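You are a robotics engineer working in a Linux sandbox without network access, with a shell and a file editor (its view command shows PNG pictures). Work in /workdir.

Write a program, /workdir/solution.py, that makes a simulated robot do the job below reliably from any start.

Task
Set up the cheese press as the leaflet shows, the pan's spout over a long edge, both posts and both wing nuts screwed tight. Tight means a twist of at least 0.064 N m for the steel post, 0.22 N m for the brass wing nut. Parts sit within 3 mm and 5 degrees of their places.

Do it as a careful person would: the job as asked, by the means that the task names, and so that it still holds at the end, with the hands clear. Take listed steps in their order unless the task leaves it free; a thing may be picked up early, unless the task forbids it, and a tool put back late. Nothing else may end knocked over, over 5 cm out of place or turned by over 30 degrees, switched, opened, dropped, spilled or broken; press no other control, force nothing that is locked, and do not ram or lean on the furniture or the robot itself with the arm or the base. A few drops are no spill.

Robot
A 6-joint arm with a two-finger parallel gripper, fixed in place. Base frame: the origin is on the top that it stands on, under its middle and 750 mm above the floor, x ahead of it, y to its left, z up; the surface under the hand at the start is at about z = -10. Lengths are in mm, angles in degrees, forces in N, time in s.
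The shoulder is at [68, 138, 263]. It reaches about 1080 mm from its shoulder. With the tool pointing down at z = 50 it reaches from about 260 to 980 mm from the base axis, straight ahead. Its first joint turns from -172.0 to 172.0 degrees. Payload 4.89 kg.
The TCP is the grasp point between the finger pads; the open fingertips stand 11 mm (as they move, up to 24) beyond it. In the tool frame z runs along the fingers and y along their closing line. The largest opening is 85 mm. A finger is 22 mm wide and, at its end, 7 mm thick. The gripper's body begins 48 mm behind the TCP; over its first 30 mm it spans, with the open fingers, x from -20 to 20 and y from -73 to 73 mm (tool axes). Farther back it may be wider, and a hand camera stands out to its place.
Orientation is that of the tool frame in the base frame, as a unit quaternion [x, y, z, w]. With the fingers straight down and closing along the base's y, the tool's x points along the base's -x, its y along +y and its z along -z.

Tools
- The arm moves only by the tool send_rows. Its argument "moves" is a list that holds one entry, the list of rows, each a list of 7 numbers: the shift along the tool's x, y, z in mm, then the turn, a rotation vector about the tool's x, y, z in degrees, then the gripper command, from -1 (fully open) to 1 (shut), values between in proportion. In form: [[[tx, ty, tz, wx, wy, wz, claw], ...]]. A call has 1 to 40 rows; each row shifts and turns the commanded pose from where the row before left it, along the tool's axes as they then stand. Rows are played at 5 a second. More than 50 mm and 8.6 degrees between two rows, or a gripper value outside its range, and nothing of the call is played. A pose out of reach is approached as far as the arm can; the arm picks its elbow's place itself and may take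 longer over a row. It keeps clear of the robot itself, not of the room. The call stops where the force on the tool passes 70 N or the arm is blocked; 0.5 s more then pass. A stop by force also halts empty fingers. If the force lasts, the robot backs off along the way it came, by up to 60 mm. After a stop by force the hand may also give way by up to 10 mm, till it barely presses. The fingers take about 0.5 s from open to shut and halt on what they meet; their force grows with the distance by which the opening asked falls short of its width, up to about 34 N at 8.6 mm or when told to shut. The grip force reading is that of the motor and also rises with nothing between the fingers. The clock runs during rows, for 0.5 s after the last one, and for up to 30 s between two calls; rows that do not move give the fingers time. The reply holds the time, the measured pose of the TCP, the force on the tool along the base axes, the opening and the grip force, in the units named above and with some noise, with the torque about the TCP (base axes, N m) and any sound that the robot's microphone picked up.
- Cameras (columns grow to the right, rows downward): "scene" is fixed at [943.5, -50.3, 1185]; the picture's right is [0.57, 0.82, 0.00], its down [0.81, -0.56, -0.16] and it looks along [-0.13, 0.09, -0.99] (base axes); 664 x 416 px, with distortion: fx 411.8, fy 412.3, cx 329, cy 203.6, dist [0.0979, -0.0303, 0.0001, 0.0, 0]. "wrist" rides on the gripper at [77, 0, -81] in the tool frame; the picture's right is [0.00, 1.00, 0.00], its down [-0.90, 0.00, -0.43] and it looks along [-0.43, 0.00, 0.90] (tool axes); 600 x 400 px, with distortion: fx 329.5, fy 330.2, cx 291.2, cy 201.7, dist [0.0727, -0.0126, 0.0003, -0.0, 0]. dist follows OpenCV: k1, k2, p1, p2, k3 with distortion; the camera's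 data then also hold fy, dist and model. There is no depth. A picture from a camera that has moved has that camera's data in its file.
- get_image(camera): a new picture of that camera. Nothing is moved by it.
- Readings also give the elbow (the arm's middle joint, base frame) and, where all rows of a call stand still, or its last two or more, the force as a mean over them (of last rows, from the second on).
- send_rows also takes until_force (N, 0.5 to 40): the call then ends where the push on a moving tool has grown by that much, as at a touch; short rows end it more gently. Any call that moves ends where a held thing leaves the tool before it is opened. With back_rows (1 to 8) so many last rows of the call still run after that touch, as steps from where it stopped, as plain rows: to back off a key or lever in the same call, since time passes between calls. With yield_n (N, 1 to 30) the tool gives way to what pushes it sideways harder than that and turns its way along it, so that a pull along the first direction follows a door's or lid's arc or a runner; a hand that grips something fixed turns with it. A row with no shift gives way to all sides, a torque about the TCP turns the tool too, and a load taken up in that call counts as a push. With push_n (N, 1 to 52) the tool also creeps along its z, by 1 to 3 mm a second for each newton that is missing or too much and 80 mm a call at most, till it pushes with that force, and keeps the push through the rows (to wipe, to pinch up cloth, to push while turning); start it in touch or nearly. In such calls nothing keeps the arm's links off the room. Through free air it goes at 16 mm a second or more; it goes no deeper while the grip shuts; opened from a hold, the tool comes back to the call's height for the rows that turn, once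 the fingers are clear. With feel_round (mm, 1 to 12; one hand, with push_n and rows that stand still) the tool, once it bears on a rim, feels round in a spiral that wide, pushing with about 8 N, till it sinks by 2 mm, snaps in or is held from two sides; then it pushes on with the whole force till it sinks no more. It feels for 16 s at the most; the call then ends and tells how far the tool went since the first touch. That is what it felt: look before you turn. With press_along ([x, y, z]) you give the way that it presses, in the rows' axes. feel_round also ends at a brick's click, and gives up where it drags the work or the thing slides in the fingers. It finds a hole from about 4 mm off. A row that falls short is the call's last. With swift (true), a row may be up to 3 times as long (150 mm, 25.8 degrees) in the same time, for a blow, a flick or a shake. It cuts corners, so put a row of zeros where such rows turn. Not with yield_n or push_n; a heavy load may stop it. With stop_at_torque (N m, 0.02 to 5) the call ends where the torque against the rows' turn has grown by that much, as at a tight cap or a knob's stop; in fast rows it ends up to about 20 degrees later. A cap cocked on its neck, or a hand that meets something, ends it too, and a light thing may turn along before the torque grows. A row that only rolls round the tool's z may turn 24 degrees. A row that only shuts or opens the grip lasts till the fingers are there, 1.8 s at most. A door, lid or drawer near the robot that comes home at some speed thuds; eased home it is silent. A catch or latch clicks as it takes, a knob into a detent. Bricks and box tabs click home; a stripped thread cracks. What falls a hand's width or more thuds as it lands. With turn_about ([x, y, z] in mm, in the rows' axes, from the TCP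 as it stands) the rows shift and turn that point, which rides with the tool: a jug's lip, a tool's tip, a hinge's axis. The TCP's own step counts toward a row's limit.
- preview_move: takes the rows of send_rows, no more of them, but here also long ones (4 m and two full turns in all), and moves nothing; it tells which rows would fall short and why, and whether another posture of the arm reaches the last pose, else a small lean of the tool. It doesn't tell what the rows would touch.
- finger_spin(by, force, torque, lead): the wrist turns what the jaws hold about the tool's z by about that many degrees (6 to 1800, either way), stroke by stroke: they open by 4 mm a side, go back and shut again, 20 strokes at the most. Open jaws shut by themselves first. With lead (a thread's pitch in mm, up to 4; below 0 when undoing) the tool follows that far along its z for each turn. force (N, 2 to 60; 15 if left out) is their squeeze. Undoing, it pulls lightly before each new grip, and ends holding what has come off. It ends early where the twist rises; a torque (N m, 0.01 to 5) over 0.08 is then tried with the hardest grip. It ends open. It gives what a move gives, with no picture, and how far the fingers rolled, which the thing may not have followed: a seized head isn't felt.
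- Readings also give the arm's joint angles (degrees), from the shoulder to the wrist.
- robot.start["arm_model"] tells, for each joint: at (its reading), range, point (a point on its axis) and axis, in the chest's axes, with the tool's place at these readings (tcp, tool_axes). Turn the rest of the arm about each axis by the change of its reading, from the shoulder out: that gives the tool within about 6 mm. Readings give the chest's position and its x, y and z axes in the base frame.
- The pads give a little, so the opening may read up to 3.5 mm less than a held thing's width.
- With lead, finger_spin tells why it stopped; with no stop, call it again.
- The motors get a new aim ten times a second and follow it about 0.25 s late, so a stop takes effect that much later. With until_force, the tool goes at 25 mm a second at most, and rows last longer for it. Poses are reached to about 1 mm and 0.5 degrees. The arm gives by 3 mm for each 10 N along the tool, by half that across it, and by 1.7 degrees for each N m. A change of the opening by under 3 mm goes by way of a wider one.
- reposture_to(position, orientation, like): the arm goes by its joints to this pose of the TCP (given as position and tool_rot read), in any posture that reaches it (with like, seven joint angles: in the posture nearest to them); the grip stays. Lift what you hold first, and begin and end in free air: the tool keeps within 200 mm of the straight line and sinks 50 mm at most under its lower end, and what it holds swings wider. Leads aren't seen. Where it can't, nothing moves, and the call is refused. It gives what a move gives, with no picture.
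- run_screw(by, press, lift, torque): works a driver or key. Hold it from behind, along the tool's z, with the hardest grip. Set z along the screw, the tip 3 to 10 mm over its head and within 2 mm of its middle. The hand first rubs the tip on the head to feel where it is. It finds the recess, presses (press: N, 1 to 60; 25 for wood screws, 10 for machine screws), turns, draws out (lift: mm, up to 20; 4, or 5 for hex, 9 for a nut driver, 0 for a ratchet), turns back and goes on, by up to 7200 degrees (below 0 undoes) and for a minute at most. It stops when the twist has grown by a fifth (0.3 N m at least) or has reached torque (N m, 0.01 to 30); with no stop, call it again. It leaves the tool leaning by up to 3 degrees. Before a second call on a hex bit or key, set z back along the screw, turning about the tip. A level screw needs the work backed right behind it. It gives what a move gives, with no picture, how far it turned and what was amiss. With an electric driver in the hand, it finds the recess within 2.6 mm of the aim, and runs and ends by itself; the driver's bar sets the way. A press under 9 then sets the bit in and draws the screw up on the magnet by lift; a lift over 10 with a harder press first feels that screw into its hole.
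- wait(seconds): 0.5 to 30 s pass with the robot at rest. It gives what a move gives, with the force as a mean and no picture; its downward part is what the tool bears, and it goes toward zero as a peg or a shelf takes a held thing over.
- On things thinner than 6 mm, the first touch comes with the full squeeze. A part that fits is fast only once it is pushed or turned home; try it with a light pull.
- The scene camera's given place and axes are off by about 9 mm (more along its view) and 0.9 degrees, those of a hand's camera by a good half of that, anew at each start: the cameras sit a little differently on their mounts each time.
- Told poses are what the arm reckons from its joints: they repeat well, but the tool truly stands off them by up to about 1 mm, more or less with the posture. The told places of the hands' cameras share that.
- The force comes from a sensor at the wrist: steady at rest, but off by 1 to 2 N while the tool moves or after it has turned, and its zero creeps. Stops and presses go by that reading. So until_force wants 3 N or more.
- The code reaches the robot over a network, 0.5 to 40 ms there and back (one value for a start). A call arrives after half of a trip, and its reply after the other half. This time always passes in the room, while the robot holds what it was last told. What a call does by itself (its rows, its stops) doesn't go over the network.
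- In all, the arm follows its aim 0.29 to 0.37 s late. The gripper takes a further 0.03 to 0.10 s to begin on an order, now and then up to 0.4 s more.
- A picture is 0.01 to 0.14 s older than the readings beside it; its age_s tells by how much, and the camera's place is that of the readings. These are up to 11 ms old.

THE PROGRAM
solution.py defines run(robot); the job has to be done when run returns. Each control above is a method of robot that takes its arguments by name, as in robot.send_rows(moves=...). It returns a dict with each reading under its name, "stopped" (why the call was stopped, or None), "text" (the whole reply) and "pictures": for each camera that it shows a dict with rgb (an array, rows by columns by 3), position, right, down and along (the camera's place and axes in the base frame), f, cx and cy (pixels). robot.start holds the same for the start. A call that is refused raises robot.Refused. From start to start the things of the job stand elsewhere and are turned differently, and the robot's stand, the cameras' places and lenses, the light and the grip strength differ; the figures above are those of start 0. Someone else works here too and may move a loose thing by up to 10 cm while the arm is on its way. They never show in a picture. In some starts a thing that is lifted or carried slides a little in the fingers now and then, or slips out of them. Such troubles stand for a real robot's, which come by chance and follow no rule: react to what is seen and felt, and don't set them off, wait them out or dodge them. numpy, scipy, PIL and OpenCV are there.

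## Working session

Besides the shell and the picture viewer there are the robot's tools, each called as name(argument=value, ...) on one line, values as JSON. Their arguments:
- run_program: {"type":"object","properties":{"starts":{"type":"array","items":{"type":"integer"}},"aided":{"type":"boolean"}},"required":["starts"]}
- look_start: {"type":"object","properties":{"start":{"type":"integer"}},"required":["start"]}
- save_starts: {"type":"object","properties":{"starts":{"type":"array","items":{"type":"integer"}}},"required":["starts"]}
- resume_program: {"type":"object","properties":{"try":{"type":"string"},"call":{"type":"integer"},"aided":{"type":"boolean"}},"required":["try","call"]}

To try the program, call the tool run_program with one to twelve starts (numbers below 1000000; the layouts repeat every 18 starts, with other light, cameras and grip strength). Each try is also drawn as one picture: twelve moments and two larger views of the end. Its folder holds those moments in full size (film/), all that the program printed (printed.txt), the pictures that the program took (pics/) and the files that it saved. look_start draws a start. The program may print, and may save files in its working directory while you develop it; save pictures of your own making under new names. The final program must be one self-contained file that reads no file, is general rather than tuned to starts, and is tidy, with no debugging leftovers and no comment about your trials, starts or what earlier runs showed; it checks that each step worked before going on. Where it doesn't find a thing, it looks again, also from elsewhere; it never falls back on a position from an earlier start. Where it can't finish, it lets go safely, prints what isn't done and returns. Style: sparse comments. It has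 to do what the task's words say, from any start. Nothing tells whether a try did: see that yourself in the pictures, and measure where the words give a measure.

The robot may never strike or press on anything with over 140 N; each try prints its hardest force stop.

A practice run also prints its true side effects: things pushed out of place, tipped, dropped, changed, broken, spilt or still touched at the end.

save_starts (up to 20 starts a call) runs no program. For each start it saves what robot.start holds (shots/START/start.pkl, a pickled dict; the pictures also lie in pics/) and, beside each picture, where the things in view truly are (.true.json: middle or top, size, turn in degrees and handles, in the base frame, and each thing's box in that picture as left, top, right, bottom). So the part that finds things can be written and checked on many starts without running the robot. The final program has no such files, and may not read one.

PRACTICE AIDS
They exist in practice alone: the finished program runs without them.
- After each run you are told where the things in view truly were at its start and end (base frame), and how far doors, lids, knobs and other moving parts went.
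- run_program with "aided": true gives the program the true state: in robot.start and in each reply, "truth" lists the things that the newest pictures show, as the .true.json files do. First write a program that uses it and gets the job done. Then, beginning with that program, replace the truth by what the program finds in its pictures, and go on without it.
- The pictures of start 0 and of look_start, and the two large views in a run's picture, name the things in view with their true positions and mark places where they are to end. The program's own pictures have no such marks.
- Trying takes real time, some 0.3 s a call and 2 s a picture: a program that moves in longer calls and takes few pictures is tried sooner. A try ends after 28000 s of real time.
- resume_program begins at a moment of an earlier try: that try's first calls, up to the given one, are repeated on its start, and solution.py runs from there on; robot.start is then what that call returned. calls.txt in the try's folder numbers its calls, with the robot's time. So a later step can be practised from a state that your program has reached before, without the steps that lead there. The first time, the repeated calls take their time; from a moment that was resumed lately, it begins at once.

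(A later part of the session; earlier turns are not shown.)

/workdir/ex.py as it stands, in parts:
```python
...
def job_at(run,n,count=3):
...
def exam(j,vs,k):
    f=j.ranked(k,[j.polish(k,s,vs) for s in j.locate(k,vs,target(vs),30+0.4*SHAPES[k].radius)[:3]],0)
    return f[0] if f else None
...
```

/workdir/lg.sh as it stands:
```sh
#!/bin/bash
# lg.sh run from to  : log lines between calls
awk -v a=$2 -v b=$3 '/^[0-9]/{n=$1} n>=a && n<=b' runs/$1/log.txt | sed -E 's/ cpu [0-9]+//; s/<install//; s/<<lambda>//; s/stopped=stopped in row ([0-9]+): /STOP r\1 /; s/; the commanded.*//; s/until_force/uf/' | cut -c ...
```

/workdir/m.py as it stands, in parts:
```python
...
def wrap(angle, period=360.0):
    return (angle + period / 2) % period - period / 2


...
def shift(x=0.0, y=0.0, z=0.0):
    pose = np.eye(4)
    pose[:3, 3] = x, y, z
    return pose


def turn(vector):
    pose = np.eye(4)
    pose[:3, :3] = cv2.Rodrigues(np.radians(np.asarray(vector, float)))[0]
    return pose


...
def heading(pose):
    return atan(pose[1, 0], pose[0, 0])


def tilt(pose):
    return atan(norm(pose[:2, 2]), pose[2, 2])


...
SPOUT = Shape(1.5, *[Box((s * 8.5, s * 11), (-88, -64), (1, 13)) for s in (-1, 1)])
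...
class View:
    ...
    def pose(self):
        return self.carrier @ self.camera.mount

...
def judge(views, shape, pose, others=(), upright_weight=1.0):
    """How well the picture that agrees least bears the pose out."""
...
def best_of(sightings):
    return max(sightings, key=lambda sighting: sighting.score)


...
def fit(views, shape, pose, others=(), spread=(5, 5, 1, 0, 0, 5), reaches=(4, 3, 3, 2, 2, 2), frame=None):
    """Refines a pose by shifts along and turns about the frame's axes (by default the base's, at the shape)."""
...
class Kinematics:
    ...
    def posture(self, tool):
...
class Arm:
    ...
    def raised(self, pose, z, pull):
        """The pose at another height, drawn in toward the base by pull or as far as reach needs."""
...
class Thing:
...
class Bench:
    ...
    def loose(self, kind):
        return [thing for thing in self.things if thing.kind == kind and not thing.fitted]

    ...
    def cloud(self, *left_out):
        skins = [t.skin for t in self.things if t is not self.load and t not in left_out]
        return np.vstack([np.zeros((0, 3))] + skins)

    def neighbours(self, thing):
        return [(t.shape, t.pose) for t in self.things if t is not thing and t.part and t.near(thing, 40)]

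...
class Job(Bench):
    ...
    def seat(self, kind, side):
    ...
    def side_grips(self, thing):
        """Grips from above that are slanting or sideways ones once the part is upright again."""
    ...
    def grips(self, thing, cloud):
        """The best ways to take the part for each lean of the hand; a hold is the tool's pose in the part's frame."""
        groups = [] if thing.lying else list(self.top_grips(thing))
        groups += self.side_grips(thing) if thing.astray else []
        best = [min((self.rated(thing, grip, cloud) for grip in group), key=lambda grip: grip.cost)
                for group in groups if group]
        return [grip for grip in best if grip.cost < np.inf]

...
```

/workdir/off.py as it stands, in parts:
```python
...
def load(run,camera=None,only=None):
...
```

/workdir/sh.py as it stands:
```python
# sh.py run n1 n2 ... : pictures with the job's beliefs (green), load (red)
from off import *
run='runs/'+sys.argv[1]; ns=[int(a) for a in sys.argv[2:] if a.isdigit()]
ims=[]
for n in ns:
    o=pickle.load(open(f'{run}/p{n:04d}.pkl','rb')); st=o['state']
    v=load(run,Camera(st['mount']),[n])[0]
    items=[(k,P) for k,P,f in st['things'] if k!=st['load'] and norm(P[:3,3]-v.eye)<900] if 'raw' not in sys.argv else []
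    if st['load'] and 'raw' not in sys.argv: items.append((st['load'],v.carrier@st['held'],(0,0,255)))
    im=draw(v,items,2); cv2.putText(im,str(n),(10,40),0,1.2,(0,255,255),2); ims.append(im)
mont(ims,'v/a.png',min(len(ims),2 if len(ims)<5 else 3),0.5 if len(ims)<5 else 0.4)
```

```bash
cd /workdir; grep -n -m3 -B2 -A1 "## preview" runs/024_start88/log.txt | cut -c1-330; grep -B1 -A12 "no place to look" runs/024_start88/log.txt | cut -c1-200;  awk '$1>640 && $1<2604' runs/024_start88/log.txt | cut -c1-140;  awk '$1>375 && $1<762' runs/024_start85/log.txt | grep -v PIC| cut -c1-120
```

```text
732-643 1359.3 follow<withdraw<close_views [726.5 66.8 249.6] F [0.0 -0.2 -0.7] tz -0.02 o 30.7 j6 -141.7 
733-644 1360.6 grip<close_views<inspect [726.5 66.8 249.5] F [0.05 0.0 -1.09] tz -0.01 o 85.1 j6 -141.8 
734:  ## preview reaches<route<go would fall short: row 1, 2, 3, 4, 5, 6, 7, 8, 9, 10, 11, 12, 13, 14, 15, 16, 17, 18, 19 (row 1: the arm would meet the robot's body; short by 1.0 mm and 8.0 degrees; another posture of the arm reaches
735:  ## preview reaches<route<go would fall short: row 2, 3, 4, 5, 6, 7, 8, 9, 10, 11, 12, 13, 14, 15, 16, 17, 18, 19, 20 (row 2: the arm would meet the robot's body; short by 1.0 mm and 8.0 degrees; another posture of the arm reache
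736:  ## preview reaches<route<go would fall short: row 3, 4, 5, 6, 7, 8, 9, 10, 11, 12, 13, 14, 15, 16, 17, 18, 19, 20, 21, 22 (row 3: the arm would meet the robot's body; short by 1.0 mm and 8.0 degrees; another posture of the arm r
737-  ## preview reaches<route<go would fall short: row 2, 3, 4, 5, 6, 7, 8, 9, 10, 11, 12, 13, 14, 15, 16, 17, 18, 19, 20, 21, 22, 23 (row 2: the arm would meet the robot's body; short by 13.0 mm and 0.0 degrees; another posture of t
  ## inspect hook failed KeyError('fit')
  !! fitting the spring: there is no place to look from
  ## preview reaches<route<go would fall short: row 2, 3, 4, 5, 6, 7, 8, 9 (row 2: the arm would meet the robot's body; short by 18.0 mm and 0.0 degrees; another posture of the arm reaches the last po
  ## preview reaches<route<go would fall short: row 2, 3, 4, 5, 6, 7, 8, 9, 10, 11 (row 2: the arm would meet the robot's body; short by 13.0 mm and 0.0 degrees; another posture of the arm reaches the
  ## preview reaches<route<go would fall short: row 2, 3, 4, 5, 6, 7, 8, 9, 10, 11, 12 (row 2: the arm would meet the robot's body; short by 25.0 mm and 0.0 degrees; another posture of the arm reaches
  ## preview reaches<route<go would fall short: row 2, 3, 4, 5, 6, 7, 8, 9, 10, 11 (row 2: the arm would meet the robot's body; short by 18.0 mm and 0.0 degrees; another posture of the arm reaches the
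  ## preview reaches<route<go would fall short: row 2, 3, 4, 5, 6, 7, 8, 9, 10, 11, 12, 13 (row 2: the arm would meet the robot's body; short by 21.0 mm and 0.0 degrees; another posture of the arm rea
  ## preview reaches<route<go would fall short: row 2, 3, 4, 5, 6, 7, 8, 9, 10, 11, 12 (row 2: the arm would meet the robot's body; short by 13.0 mm and 0.0 degrees; another posture of the arm reaches
  ## preview reaches<route<go would fall short: row 2, 3, 4, 5, 6, 7, 8, 9, 10, 11, 12, 13 (row 2: the arm would meet the robot's body; short by 25.0 mm and 0.0 degrees; another posture of the arm rea
  ## preview reaches<route<go would fall short: row 2, 3, 4, 5, 6, 7, 8, 9, 10, 11, 12, 13, 14, 15 (row 2: the arm would meet the robot's body; short by 21.0 mm and 0.0 degrees; another posture of the
  ## preview reaches<route<go would fall short: row 2, 3, 4, 5, 6, 7, 8, 9, 10, 11, 12, 13 (row 2: the arm would meet the robot's body; short by 18.0 mm and 0.0 degrees; another posture of the arm rea
  ## preview reaches<route<go would fall short: row 2, 3, 4, 5, 6, 7, 8, 9, 10, 11, 12, 13, 14 (row 2: the arm would meet the robot's body; short by 21.0 mm and 0.0 degrees; another posture of the arm
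  ## preview reaches<route<go would fall short: row 2, 3, 4, 5, 6, 7, 8, 9, 10, 11, 12, 13, 14, 15, 16, 17, 18 (row 2: the arm would meet the robot's body; short by 24.0 mm and 0.0 degrees; another po
  ## preview reaches<route<go would fall short: row 2, 3, 4, 5, 6, 7, 8, 9, 10, 11, 12, 13, 14 (row 2: the arm would meet the robot's body; short by 13.0 mm and 0.0 degrees; another posture of the arm
641 1355.9 probe<lower<enter until_force=6 [726.3 67.1 147.3] F [-0.4 0.4 0.9] tz -0.03 o 19.5 j6 -141.8 
642 1356.9 grip<release<install [726.2 67.2 147.3] F [-0.03 0.32 0.34] tz -0.07 o 30.7 j6 -141.8 
643 1359.3 follow<withdraw<close_views [726.5 66.8 249.6] F [0.0 -0.2 -0.7] tz -0.02 o 30.7 j6 -141.7 
644 1360.6 grip<close_views<inspect [726.5 66.8 249.5] F [0.05 0.0 -1.09] tz -0.01 o 85.1 j6 -141.8 
2602 1434.3 follow<go<look [776.4 -452.5 275.2] F [-0.2 1.2 -1.0] tz -0.08 o 85.1 j6 -160.4 
2603 PIC wrist look<views_of<survey
376 786.1 grip<find_missing<install [627.6 110.5 369.2] F [-0.55 -0.58 -1.19] tz -0.03 o 85.1 j6 -2.2 
378 789.9 follow<go<look [341.9 131.8 297.0] F [-0.3 0.1 0.0] tz -0.01 o 85.1 j6 -0.5 
381 793.7 follow<go<look [397.7 204.5 295.4] F [2.5 5.2 -2.4] tz -0.14 o 85.1 j6 89.5 
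384 803.4 follow<go<look [415.3 137.5 142.0] F [2.2 6.0 -2.2] tz -0.1 o 85.1 j6 79.0 
387 807.1 follow<go<look [411.8 131.6 141.4] F [-0.4 0.3 -0.2] tz -0.03 o 85.1 j6 -0.5 
390 810.9 follow<go<look [414.5 127.1 141.0] F [-2.8 -5.8 2.3] tz 0.01 o 85.1 j6 -79.1 
417 826.3 follow<go<look [368.8 303.1 259.9] F [2.1 4.4 -2.1] tz -0.11 o 85.1 j6 89.0 
420 831.4 follow<go<look [441.1 388.4 287.0] F [2.7 8.9 -2.7] tz 0.04 o 85.1 j6 157.9 
441 837.0 follow<go<look [342.1 429.4 262.5] F [1.0 6.8 -0.7] tz -0.27 o 85.1 j6 134.5 
444 847.5 follow<go<look [427.6 204.0 294.1] F [2.4 6.0 -2.0] tz -0.13 o 85.1 j6 88.7 
447 851.4 follow<go<look [371.9 132.2 292.9] F [0.0 0.0 -0.3] tz -0.02 o 85.1 j6 -0.9 
450 865.8 follow<go<look [225.6 327.9 183.9] F [1.0 5.7 -0.2] tz -0.34 o 85.1 j6 126.2 
453 869.5 follow<go<look [129.3 282.8 221.5] F [0.7 2.1 0.0] tz -0.2 o 85.1 j6 92.6 
636 890.2 follow<go<look [233.5 311.0 205.9] F [1.6 5.3 -0.7] tz -0.27 o 85.1 j6 116.4 
639 894.3 follow<go<look [125.7 284.5 228.4] F [0.4 2.2 0.5] tz -0.2 o 85.1 j6 93.8 
693 902.6 follow<go<look [272.1 397.4 227.9] F [1.1 7.4 -1.6] tz -0.17 o 85.1 j6 149.8 
696 913.2 follow<go<look [546.6 205.8 295.8] F [2.6 7.2 -2.6] tz -0.12 o 85.1 j6 101.1 
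699 917.1 follow<go<look [474.5 151.2 296.0] F [0.8 1.4 -0.5] tz -0.05 o 85.1 j6 17.7 
702 932.1 follow<go<look [279.7 345.8 230.2] F [1.0 5.5 -0.8] tz -0.26 o 85.1 j6 114.2 
705 937.2 follow<go<look [357.6 210.4 159.0] F [2.0 3.8 -2.6] tz 0.11 o 85.1 j6 63.1 
708 944.0 follow<go<look [352.6 219.3 162.0] F [-3.3 -8.5 3.2] tz -0.18 o 85.1 j6 -115.4 
711 957.4 follow<go<look [522.8 289.9 144.1] F [-4.2 -8.7 3.0] tz -0.02 o 85.1 j6 -104.5 
714 964.2 follow<go<look [533.0 286.9 142.2] F [0.6 2.0 -1.3] tz 0.01 o 85.1 j6 45.6 
717 970.0 follow<go<look [508.6 251.0 134.6] F [-1.8 -5.8 2.1] tz 0.04 o 85.1 j6 -70.9 
720 982.0 follow<go<look [460.9 4.1 145.2] F [-2.9 -6.1 1.9] tz 0.06 o 85.1 j6 -97.1 
723 985.9 follow<go<look [457.0 9.5 145.0] F [-0.1 -0.5 -0.3] tz -0.01 o 85.1 j6 -19.5 
726 989.5 follow<go<look [449.8 32.8 143.0] F [1.7 4.6 -1.6] tz -0.21 o 85.1 j6 51.4 
729 1001.9 follow<go<look [248.4 196.7 295.7] F [2.2 4.4 -2.2] tz -0.11 o 85.1 j6 81.4 
732 1005.8 follow<go<look [341.5 185.5 295.8] F [3.3 8.9 -4.1] tz -0.03 o 85.1 j6 147.2 
735 1017.5 follow<go<look [446.4 453.3 216.5] F [1.2 6.2 -1.3] tz -0.26 o 85.1 j6 128.6 
738 1020.6 follow<go<look [378.4 414.7 214.7] F [1.3 4.6 -0.8] tz -0.39 o 85.1 j6 99.6 
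741 1029.8 follow<go<look [487.8 302.9 172.3] F [-3.5 -8.4 2.9] tz 0.0 o 85.1 j6 -101.9 
744 1037.9 follow<go<look [404.2 137.7 162.1] F [-3.5 -8.8 2.8] tz 0.01 o 85.1 j6 -122.5 
747 1041.7 follow<go<look [397.8 138.4 162.1] F [-1.5 -4.0 0.8] tz 0.04 o 85.1 j6 -47.0 
750 1045.5 follow<go<look [397.2 144.9 161.9] F [1.4 2.1 -1.7] tz -0.07 o 85.1 j6 33.7 
752 1054.2 grip<pick<_dropping_pick [397.2 144.9 161.9] F [0.91 2.37 -1.5] tz -0.07 o 66.5 j6 33.7 
754 1056.6 follow<go<pick [417.2 131.7 98.8] F [-0.3 -0.2 -0.5] tz 0.03 o 66.5 j6 -0.4 
756 1059.4 probe<pick<_dropping_pick until_force=7 [416.7 131.8 50.1] F [0.1 -0.1 0.2] tz -0.05 o 66.5 j6 -0.5 
757 1060.8 probe<pick<_dropping_pick until_force=7 [416.6 132.1 43.5] F [-0.3 0.1 -0.2] tz 0.02 o 66.5 j6 0.2 
758 1062.6 grip<take<pick [416.6 132.2 43.7] F [-0.24 0.13 -0.14] tz 0.02 o 48.1 j6 0.2 
759 1064.5 probe<lift<pick until_force=20 [416.9 131.9 73.2] F [0.3 0.1 -0.9] tz -0.04 o 48.1 j6 0.2 
761 1071.9 follow<go<place [610.4 112.0 177.8] F [1.8 3.6 -1.6] tz -0.05 o 48.1 j6 41.7 
```

```bash
cd /workdir; ./lg.sh 024_start73 76 214 170 | grep -v "PIC\|follow<go<look\|locate\|track_bed" | head -70; python3 sh.py 024_start73 140 167 186 192
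```

```text
76 235.7 probe<pick<_dropping_pick uf=7 [840.4 375.8 183.5] F [-0.3 0.2 0.3] tz 0.0 o 30.4 j6 2.2 
77 236.9 grip<take<pick [840.4 375.8 183.6] F [0.08 -0.13 0.37] tz -0.02 o 9.8 j6 2.0 
78 238.8 probe<lift<pick uf=20 [840.5 375.8 213.1] F [-0.1 -0.2 -1.7] tz -0.01 o 9.8 j6 2.0 
80 241.5 follow<go<place [688.2 332.0 230.6] F [-0.3 0.3 -1.0] tz 0.0 o 0.0 j6 47.2 STOP r11 the held thing left the tool
  !! fitting the post: it left the fingers
81 242.6 grip<release<let_go [688.5 332.1 230.6] F [0.31 0.2 -1.25] tz 0.0 o 19.9 j6 47.1 
82 243.4 grip<let_go<retry [688.5 332.2 230.5] F [0.23 -0.3 -1.46] tz -0.02 o 19.9 j6 47.1 
83 245.0 follow<withdraw<let_go [689.1 332.1 265.5] F [0.3 0.4 -2.6] tz -0.02 o 19.9 j6 47.1 
87 250.0 grip<find_missing [635.0 87.0 368.6] F [0.0 0.53 -0.44] tz 0.0 o 85.0 j6 22.1 
  ## polish post 0.67/1.00 t93 e3 T92
  ## polish post 0.53/1.00 t91 e45 T92
  ## polish post 0.51/1.00 t93 e47 T92
  ## choose post -1 at [896.9 432.6   8.3] lean 14 [ 18.4  31.9 -11.3] in 14 w 9.5 c 10
103 298.1 grip<pick<_dropping_pick [705.2 464.8 253.3] F [1.78 0.17 -3.25] tz -0.04 o 30.4 j6 132.3 
  ## pinpoint post 0.50/1.00 [896.6 432.9   8.3] ERR [-0.4 -0.1  0.3] yaw -45.0 tilt 0
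108 305.5 follow<go<pick [883.6 425.3 237.9] F [-0.5 0.5 -0.1] tz -0.02 o 30.4 j6 -11.6 
  ## pinpoint post 0.61/1.00 [896.9 432.9   8.3] ERR [-0.1 -0.1  0.3] yaw -45.0 tilt 0
110 308.6 probe<pick<_dropping_pick uf=7 [893.2 430.6 191.9] F [0.2 -0.6 0.3] tz 0.03 o 30.4 j6 -10.9 
111 309.8 probe<pick<_dropping_pick uf=7 [895.2 432.1 185.5] F [0.3 -0.7 -0.2] tz 0.03 o 30.4 j6 -11.4 
112 310.9 grip<take<pick [895.2 432.0 185.6] F [0.48 -0.65 -0.17] tz 0.03 o 9.4 j6 -11.4 
113 312.7 probe<lift<pick uf=20 [894.9 432.2 215.0] F [-0.9 -0.2 -2.1] tz -0.04 o 9.4 j6 -11.4 
115 315.9 follow<go<place [729.0 353.5 232.4] F [1.0 0.9 -1.3] tz -0.06 o 0.0 j6 49.8 STOP r13 the held thing left the tool
  !! fitting the post: it left the fingers
116 316.9 grip<release<let_go [729.3 353.6 231.8] F [0.5 0.13 -1.49] tz -0.04 o 19.9 j6 49.8 
117 317.8 grip<let_go<retry [729.3 353.6 231.8] F [0.27 0.26 -1.2] tz -0.03 o 19.9 j6 49.8 
118 319.4 follow<withdraw<let_go [729.2 353.6 265.4] F [0.2 0.6 -2.3] tz -0.05 o 19.9 j6 49.8 
122 324.5 grip<find_missing [635.9 86.7 368.7] F [-1.03 1.39 -0.79] tz 0.02 o 85.0 j6 21.8 
  ## polish post 0.59/1.00 t92 e12 T92
  ## polish post 0.45/1.00 t94 e48 T92
  ## polish post 0.56/1.00 t94 e7 T92
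  ## choose post -1 at [599.2 438.1  22.5] lean 21 [19.1 70.5 41.2] in 71 w 9.5 c 36
138 382.9 grip<pick<_dropping_pick [626.6 434.9 256.2] F [-0.01 1.13 -1.36] tz -0.04 o 20.7 j6 57.7 
140 385.2 follow<go<pick [676.3 404.3 89.7] F [-0.7 1.2 0.4] tz 0.03 o 20.7 j6 40.5 
  ## pinpoint post 0.26/0.83 [599.3 438.   22.5] ERR [-86.7  34.   29.5] yaw -0.2 tilt 92
142 387.9 probe<pick<_dropping_pick uf=7 [658.9 411.3 44.1] F [-1.2 -0.8 -0.3] tz -0.07 o 20.7 j6 41.4 
143 389.0 probe<pick<_dropping_pick uf=7 [658.0 411.4 39.0] F [1.2 -0.2 -0.2] tz 0.02 o 20.7 j6 41.4 
144 390.0 grip<take<pick [658.0 411.4 38.9] F [0.46 0.13 -0.47] tz 0.01 o 0.0 j6 40.9 
  !! fitting the post: the fingers did not close on it
145 394.3 follow<withdraw<let_go [656.9 410.9 265.9] F [0.3 0.2 -0.4] tz 0.01 o 0.0 j6 40.9 
149 399.9 grip<find_missing [635.0 86.4 367.9] F [1.41 0.73 -1.32] tz 0.04 o 85.0 j6 22.0 
  ## polish post 0.52/0.91 t95 e7 T92
  ## polish post 0.50/0.99 t92 e44 T92
  ## polish post 0.55/0.95 t93 e8 T92
  ## choose post -1 at [608.5 441.3  16.9] lean 42 [14.2 45.8 31.3] in 51 w 9.5 c 64
165 463.2 grip<pick<_dropping_pick [699.6 460.5 262.1] F [3.1 -0.27 -3.18] tz -0.07 o 20.3 j6 132.6 
167 467.6 follow<go<pick [724.1 387.2 75.0] F [0.3 -0.3 0.8] tz 0.0 o 20.3 j6 29.9 
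  ## pinpoint post 0.27/0.78 [608.4 441.   16.9] ERR [-77.6  37.   23.9] yaw -1.1 tilt 92
169 470.6 probe<pick<_dropping_pick uf=7 [693.1 400.9 39.2] F [-0.5 0.4 -0.4] tz 0.01 o 20.3 j6 31.0 
170 471.8 probe<pick<_dropping_pick uf=7 [689.5 402.3 33.6] F [0.9 0.4 0.2] tz 0.07 o 20.3 j6 31.5 
171 472.9 grip<take<pick [689.7 402.4 33.6] F [0.54 -0.13 0.61] tz -0.02 o 9.4 j6 31.6 
172 474.7 probe<lift<pick uf=20 [690.2 402.6 56.1] F [-0.8 0.5 -0.1] tz 0.0 o 0.0 j6 31.6 STOP r7 the held thing left the tool
  !! fitting the post: it left the fingers
173 475.7 grip<release<let_go [690.3 402.6 56.1] F [-0.71 0.41 -0.17] tz 0.0 o 19.9 j6 31.6 
174 476.5 grip<let_go<retry [690.3 402.6 56.1] F [-0.76 0.45 -0.18] tz -0.01 o 19.9 j6 31.6 
175 480.4 follow<withdraw<let_go [689.2 402.5 265.5] F [-0.1 0.6 -1.1] tz 0.02 o 19.9 j6 31.6 
179 485.8 grip<find_missing [635.5 87.6 368.4] F [0.89 0.94 -1.58] tz 0.02 o 85.0 j6 22.1 
  ## polish post 0.67/0.98 t91 e1 T92
  ## polish post 0.69/1.00 t91 e1 T92
  ## polish post 0.53/1.00 t91 e43 T92
  ## choose hook failed TypeError("'NoneType' object is not subscriptable")
  !! fitting the post: there is no way to grip it
195 539.8 follow<withdraw<let_go [638.9 355.5 264.4] F [0.7 0.7 0.7] tz -0.02 o 85.0 j6 -25.2 
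  ## polish post 0.55/1.00 t90 e44 T92
  ## polish post 0.57/0.99 t86 e9 T92
  ## polish post 0.69/0.99 t91 e2 T92
  ## choose hook failed TypeError("'NoneType' object is not subscriptable")
  !! fitting the post: there is no way to grip it
214 598.3 follow<withdraw<let_go [640.5 356.7 264.4] F [0.4 -0.4 0.3] tz -0.02 o 85.0 j6 -25.1 Traceback (most recent call last):
  File "/workdir/sh.py", line 6, in <module>
    o=pickle.load(open(f'{run}/p{n:04d}.pkl','rb')); st=o['state']
                  ~~~~^^^^^^^^^^^^^^^^^^^^^^^^^^^^
FileNotFoundError: [Errno 2] No such file or directory: 'runs/024_start73/p0140.pkl'
```

```bash
cd /workdir; grep PIC runs/024_start73/log.txt | awk '$1>122 && $1<196 {printf $1" "}'; python3 sh.py 024_start73 131 134 137 141 188 194; cat > g1.py <<'E'
from ex import *
j,vs=job_at('024_start73',194)
for t in j.loose('post'): print('known',t.middle,tilt(t.pose))
s=exam(j,vs,'post'); th=Thing('post',s.pose,True); print(th.middle,th.bottom,s.pose[:3,2]); j.things.append(th)
for t in j.loose('post'):
    t.astray=True; print([len(g) for g in j.side_grips(t)], len(j.grips(t,j.cloud(t))), len(j.grips(t,j.cloud(t,*j.loose('leaflet')))))
E
python3 g1.py
```

```text
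125 128 131 134 137 141 148 152 155 158 161 164 168 178 182 185 188 191 194 known [688.52 406.38   6.5 ] 92.52463533987202
[681.86 399.11   9.17] 0.47452668190012304 [-0.89  0.45 -0.03]
[4, 4, 4, 4, 3, 3, 3, 3, 3, 3, 4, 4, 5, 5, 7, 7, 9, 9, 10, 10, 9, 9, 7, 7, 5, 5, 4, 4, 3, 3, 3, 3, 3, 3, 4, 4, 4, 4, 4, 4, 3, 3, 3, 3, 3, 3, 3, 3, 3, 3, 4, 4, 5, 5, 8, 8, 10, 10, 8, 8, 5, 5, 4, 4, 3, 3, 3, 3, 3, 3, 3, 3, 3, 3, 4, 4] 0 0
[4, 4, 4, 4, 3, 3, 3, 3, 3, 3, 4, 4, 5, 5, 7, 7, 9, 9, 10, 10, 9, 9, 7, 7, 5, 5, 4, 4, 3, 3, 3, 3, 3, 3, 4, 4, 4, 4, 4, 4, 4, 4, 3, 3, 3, 3, 3, 3, 3, 3, 4, 4, 7, 7, 8, 8, 10, 10, 8, 8, 7, 7, 4, 4, 3, 3, 3, 3, 3, 3, 3, 3, 4, 4, 4, 4] 0 0
```

View /workdir/v/a.png

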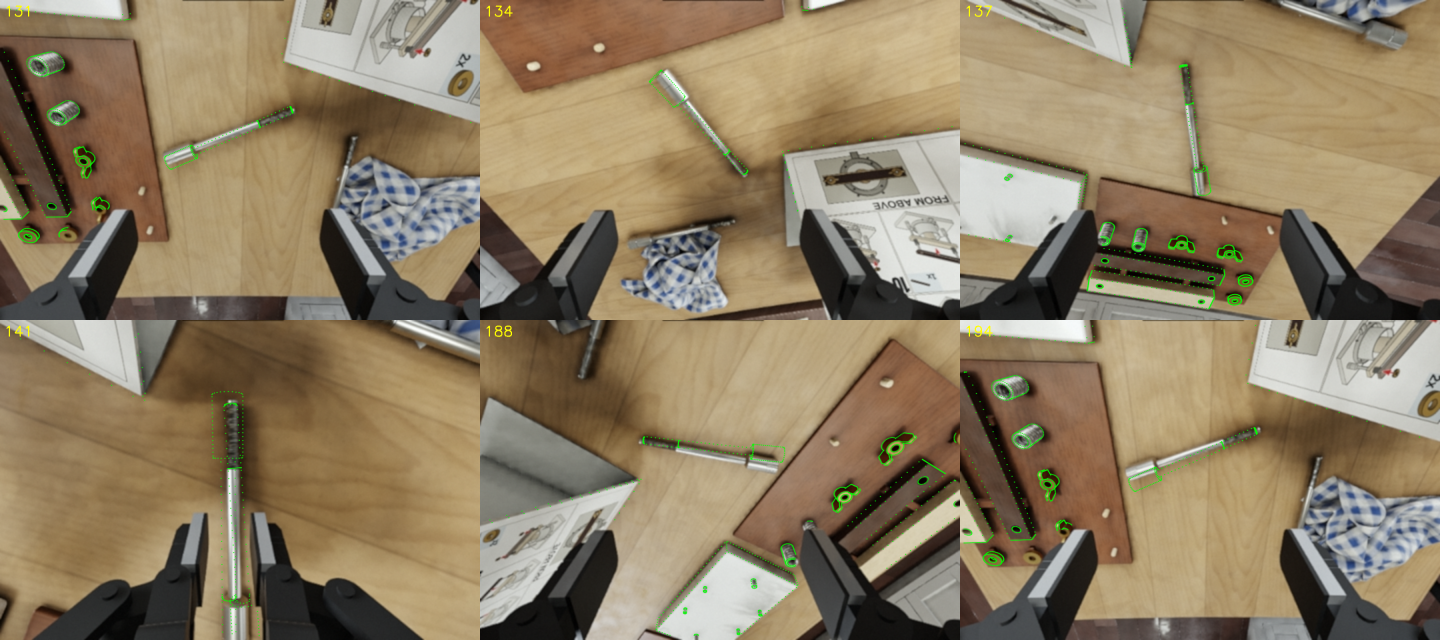

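```bash
cd /workdir; cat > py.py <<'E'
from ex import *
import re
for f in sorted(glob.glob('runs/024*/log.txt')+glob.glob('runs/01[789]*/log.txt')):
    L=open(f).read().split('\n'); run=f.split('/')[1]
    for i,l in enumerate(L):
        if '## inspect pan' in l:
            n=int([x for x in L[:i] if ' PIC ' in x][-1].split()[0])
            j,vs=job_at(run,n,2); pan=j.loose('pan')[0]
            T={t['name']:t for t in pickle.load(open(f'runs/{run}/p{n:04d}.pkl','rb'))['truth']}
            ty=T['drip pan']['yaw']; o=j.neighbours(pan)
            out=[]
            for off in (0,5,-5):
                start=shift(*j.seat('pan',0)[:3,3])@turn(Z*(heading(pan.pose)+off))
                a=fit(vs,pan.shape,start,o,(2,2,2,0,0,3))
                b=best_of(fit(vs,pan.shape,start@turn(Z*s),o,(2,2,2,0,0,3)) for s in range(-9,10,3))
                c=best_of(judge(vs,SPOUT,a.pose@turn(Z*s)) for s in np.arange(-12,12,.5))
                out+=[wrap(heading(x.pose)-ty) for x in (a,b,c)]
            print(run,np.round(out,1),round(c.score,2),round(wrap(heading(j.bed.pose)-T['marble press bed']['yaw'],180),1),flush=True)
E
timeout 550 python3 py.py; python3 - <<'E'
from m import *
import pickle,glob
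o=[]
for f in sorted(glob.glob('shots/*/start.pkl')+glob.glob('runs/02*/start.pkl')):
    class R: start=pickle.load(open(f,'rb'))
    a=Arm(R); p=a.kinematics.posture(a.raised(a.tool,340,0)); o.append((round(p.links[1][1][0]),round(p.azimuth),round(p.bend)))
print(sorted(set(o))[:8],len(o))
E
```

```text
017_start1 [ 0.4  0.4  0.4  4.4  0.   0.4 -3.1  0.6  0.4] 0.37 -0.2
017_start12 [-0.6 -0.6 -0.6  3.5 -0.7 -0.5 -4.3 -1.1 -0.8] 0.37 0.3
017_start27 [ 0.4  0.4 -0.1  4.   0.1 -0.  -4.2  0.5  0.3] 0.39 0.0
017_start41 [ 0.4  0.4  0.4  5.2  0.3  0.2 -2.6  0.2  0.4] 0.31 0.4
017_start7 [-0.2 -0.2 -0.2  3.1 -0.3 -0.4 -3.7 -0.1 -0.2] 0.31 -0.5
018_start1 [-0.  -0.  -0.   4.1 -0.2  0.1 -3.6 -0.4 -0.1] 0.4 0.0
018_start12 [-0.4 -0.4 -0.4  3.2 -0.5 -0.3 -4.4 -0.3 -0.4] 0.35 -0.4
018_start2 [-0.4 -0.4 -0.4  4.4 -0.6 -0.6 -3.7 -0.7 -0.2] 0.29 -0.4
018_start6 [ 0.8  0.8  0.8  5.2  0.7  0.7 -2.8  0.4  0.7] 0.31 0.7
019_start1 [ 0.7  0.7  0.7  5.6  0.5  0.6 -2.9  0.3  0.6] 0.39 0.0
019_start12 [ 0.1  0.1  0.1  5.   0.  -0.  -3.  -0.  -0. ] 0.35 -0.4
019_start2 [-0.5 -0.5 -0.5  3.8 -0.6 -0.2 -4.2 -0.2 -0.2] 0.31 -0.2
019_start6 [-0.1 -0.1 -0.1  4.1 -0.2  0.1 -3.4  0.   0.1] 0.3 0.6
019_start7 [-0.2 -0.2 -0.2  3.1 -0.4 -0.4 -3.9 -0.1 -0.4] 0.33 0.3
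024_start72 [ 0.3  0.3  0.3  4.   0.1  0.5 -5.2  0.4  0.3] 0.31 -0.1
024_start74 [-0.  -0.   0.5  3.2  0.4  0.7 -5.3  0.3  0.7] 0.28 0.0
024_start75 [ 0.4  0.4  0.4  3.5  0.3  0.5 -3.3  0.5  0.2] 0.35 -0.2
024_start76 [ 0.7  0.1  0.2  5.5  0.4  0.  -2.1  0.2 -0.1] 0.32 0.2
024_start79 [ 0.2  0.2  0.2  3.8  0.  -0.2 -3.2 -0.3 -0.2] 0.29 -0.2
024_start80 [ 0.   0.   0.   3.8 -0.  -0.2 -4.6  0.2 -0.1] 0.34 0.3
024_start81 [-0.  -0.  -0.   3.9 -0.2 -0.1 -3.1 -0.4 -0.1] 0.34 -0.0
024_start82 [ 0.5  0.5  0.5  4.1  0.4  0.1 -3.3  0.6  0.2] 0.31 -0.1
024_start84 [ 0.   0.  -0.5  5.  -0.5 -0.5 -4.1  0.1 -0.6] 0.32 0.0
024_start85 [ 0.3  0.3  0.3  3.8 -0.2  0.3 -4.3  0.5  0.2] 0.35 -0.4
024_start88 [ -3.1  -0.4   0.4   0.    0.    0.5 -10.   -0.    0.5] 0.3 0.3
[(-107, 29, 119), (-102, 34, 118), (-101, 37, 117), (-96, 28, 118), (-88, 20, 118), (-87, 35, 116), (-65, 29, 114), (-65, 33, 113)] 64
```

```bash
cd /workdir && ls && wc -l src/*.py && cat build.sh && cat ed.py
```

```text
ba0.py
bd.py
bd2.py
build.sh
cal0.npy
cal1.npy
cal12.npy
cal2.npy
cal6.npy
dev
dist.py
drops.pkl
drops.py
e1.py
e2.py
e3.py
e4.py
ed.py
ex.py
fa.py
fb.py
fnd.py
g1.py
geo.py
lg.sh
lib0.py
m.py
meas.py
mont.py
nuts.py
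off.py
pics
pk.py
py.py
runs
sh.py
shots
sl.py
solution.py
src
src_016
src_019
src_021
st.py
start0
t.py
t2.py
t3.py
t4.py
t5.py
t6.py
t7.py
t8.py
t9.py
tl.py
tr.py
tw.py
unused.py
v
  343 src/a_shapes.py
  296 src/b_vision.py
   86 src/c_arm.py
  178 src/d_hand.py
  410 src/e_bench.py
  560 src/f_job.py
 1873 total
#!/bin/bash
# usage: build.sh [dev tail]
cd /workdir; cat src/*.py > m.py; cp m.py solution.py; for f in "$@"; do cat dev/$f.py >> solution.py; done; python3 -c "import solution"
def sub(p,a,b):
    s=open(p).read(); assert s.count(a)==1,(p,a,s.count(a)); open(p,'w').write(s.replace(a,b))
def between(p,a,b,new):
    s=open(p).read(); i=s.index(a); j=s.index(b,i) if b else len(s); open(p,'w').write(s[:i]+new+s[j:])
A,B,C,D,E,F=['src/'+n+'.py' for n in 'a_shapes b_vision c_arm d_hand e_bench f_job'.split()]
```

```bash
cd /workdir && cat src/d_hand.py
```

```text
# ---------------------------------------------------------------- motion

class Arm:
    def __init__(self, robot):
        self.robot, self.reply = robot, robot.start
        self.kinematics = Kinematics(robot.start)
        self.camera = Camera(MOUNT)
        self.width = 85.0
        self.held_width = None

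    @property
    def tool(self):
        pose = shift(*self.reply['position'])
        pose[:3, :3] = Rotation.from_quat(self.reply['tool_rot']).as_matrix()
        return pose

    @property
    def opening(self):
        return self.reply['opening']

    def call(self, control, **arguments):
        self.reply = getattr(self.robot, control)(**arguments)
        return self.reply

    def rows(self, poses, hold=0):
        claw = float(np.clip(1 - 2 * self.width / 85, -1, 1))
        return [[*map(float, (inverse(a) @ b)[:3, 3]), *map(float, rotation_between(a, b)), claw]
                for a, b in zip([self.tool, *poses], poses)] + [[0.0] * 6 + [claw]] * hold

    def along(self, waypoints, step, angle, ease=False):
        return [pose for a, b in zip([self.tool, *waypoints], waypoints)
                for pose in self.kinematics.between(a, b, step, angle, ease)]

    def reaches(self, waypoints):
        """Asks the robot whether it can go that way."""
        poses = self.along(waypoints, 40, 12)
        poses = poses[::-1 - len(poses) // 40][::-1]
        return 'fall short' not in self.robot.preview_move(moves=[self.rows(poses)])['text']

    def play(self, poses, hold=0, **options):
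        """Runs through the poses; tells whether the run was cut short."""
        rows = self.rows(poses, hold)
        for first in range(0, len(rows), 40):
            self.call('send_rows', moves=[rows[first:first + 40]], **options)
            cut = bool(self.reply['stopped']) or 'out of reach' in self.reply['text']
            if self.held_width and self.opening < 0.4 * self.held_width:
                self.held_width = None
                raise Trouble('it left the fingers')
            if cut:
                return True
        return False

    def follow(self, waypoints, step=40.0, angle=8.0, hold=0):
        if self.play(self.along(waypoints, step, angle, ease=True), hold):
            raise Trouble(f"the arm was held up: {self.reply['stopped'] or 'out of reach'}")

    def settle(self, goal):
        for _ in range(2):
            tool = self.tool
            if apart(tool, goal, 2) > 0.35 or apart(tool, goal) > 1 or norm(rotation_between(tool, goal)) > 0.5:
                self.probe(goal, 8, 4)

    def probe(self, goal, force, step=1.0):
        """Moves toward the goal until the tool meets something; tells whether it did."""
        return self.play(self.kinematics.between(self.tool, goal, step, 3), until_force=force)

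    def grip(self, width):
        self.held_width = None
        if width != self.width or abs(self.opening - width) > 3:
            self.width = width
            self.play([], 1)

    def take(self, width):
        """Shuts the fingers; tells whether they hold something of about that width."""
        self.grip(0)
        if abs(self.opening - width) < min(3, 0.6 * width):
            self.held_width = width
        return bool(self.held_width)

    def twist(self, axis=None):
        """The torque that resists a clockwise turn about an upright axis, by default that through the TCP.

        The sensor reads true only after a short guarded move.
        """
        replies = [self.call('wait', seconds=0.5) for _ in range(2)]
        lever = np.zeros(3) if axis is None else (self.tool[:3, 3] - axis) / 1000
        return np.mean([reply['torque'][2] + np.cross(lever, reply['contact_force'])[2] for reply in replies])

    def idle_twist(self, axis=None):
        self.roll(0.5, 1, stop_at_torque=1)
        return self.twist(axis)

    def roll(self, angle, step, lead=0.0, **options):
        """Turns about the tool's axis, within the last joint's range; tells how far."""
        before = self.reply['joint angles'][-1]
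        angle = np.clip(before + angle, 2 - ROLL_RANGE, ROLL_RANGE - 2) - before
        parts = np.linspace(0, angle, int(abs(angle) / step) + 2)[1:]
        self.play([self.tool @ shift(z=lead * part / 360) @ turn(Z * part) for part in parts], **options)
        return self.reply['joint angles'][-1] - before

    def turn_until(self, torque, idle, limit, lead):
        """Screws what is held until it resists with the torque; tells how far it turned and whether it does."""
        turned, twist = 0.0, 0.0
        for count in range(25):
            if twist >= torque or turned > limit - 3 or self.reply['joint angles'][-1] > ROLL_RANGE - 5:
                break
            if count % 6 == 0 and twist < 0.7 * torque:
                rise = float(min(0.7 * torque, 1.15 * torque - twist))
                turned += self.roll(limit - turned, 3, lead, stop_at_torque=rise)
                twist = self.twist() - idle
            turned += self.roll(0.2 + 2.5 * max(torque - twist, 0), 3, lead, stop_at_torque=1)
            twist = self.twist() - idle
        return turned, twist >= torque

    def holds_twist(self, torque, axis):
        """Grips the upright rod between the fingers and tells whether it withstands the torque."""
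        gape, idle, twist = self.width, self.idle_twist(axis), 0.0
        self.grip(0)
        start = self.tool
        for angle in np.cumsum(np.linspace(0.8, 3, 16)):
            pushed = self.probe(shift(*axis) @ turn(Z * -angle) @ shift(*-axis) @ start, 10, 4)
            twist = self.twist(axis) - idle
            if twist >= torque or pushed:
                break
        self.grip(gape)
        return twist >= torque

    def wrist_view(self):
        picture = self.robot.get_image(camera='wrist')['pictures']['wrist']
        tool = told_pose(picture) @ inverse(MOUNT)
        tool[:3, 3] = self.reply['position']
        return View(picture, tool, self.camera, finger_boxes(self.opening))

    def scene_view(self):
        picture = self.robot.get_image(camera='scene')['pictures']['scene']
        return View(picture, told_pose(picture), Camera(np.eye(4)))

    def raised(self, pose, z, pull):
        """The pose at another height, drawn in toward the base by pull or as far as reach needs."""
        inward = unit((self.kinematics.origin - pose[:3, 3]) * [1, 1, 0])
        for extra in range(0, 300, 10):
            out = nudged(pose, inward * (pull + extra) + Z * (z - pose[2, 3]))
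            posture = self.kinematics.posture(out)
            if posture and posture.bend > 18:
                return out
        return nudged(pose, Z * (z - pose[2, 3]))

    def route(self, goal, boxes, cloud, floor, margin, ways):
        """The first of the ways that leaves the margin, else the lowest one up, across and down, else None."""
        start = self.tool

        def gap(pose):
            return self.kinematics.clearance(pose, boxes, cloud, floor)

        ends = [(end, np.clip(gap(end), least, margin) - 1) for end, least in ((start, -7), (goal, 0.5))]

        def clear(a, b):
            poses = self.kinematics.between(a, b, 14, 7)
            return all(gap(pose) >= min(margin, *(least + 0.05 * apart(pose, end, 2) for end, least in ends))
                       for pose in poses[::4] + poses[2::4] + poses[1::2])

        def arches():
            level = max(start[2, 3], goal[2, 3])
            if apart(start, goal, 2) > 90:
                level = max(level, *(floor + 85 + end[2, 3] - lowest(end, boxes) for end in (start, goal)))
            else:
                yield [goal]
            for rise, pull in sorted(product((0, 25, 50, 80, 120, 170, 230), (0, 70, 150)), key=sum):
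                tops = [self.raised(end, level + rise, pull * (norm(end[:2, 3]) > 600)) for end in (start, goal)]
                yield [top for top, end in zip(tops, (start, goal)) if apart(top, end) > 2] + [goal]

        for way in chain(ways, arches()):
            legs = sorted(zip([start, *way], way), key=lambda leg: -apart(*leg))
            if all(clear(*leg) for leg in legs) and self.reaches(way):
                return way
        return None
```

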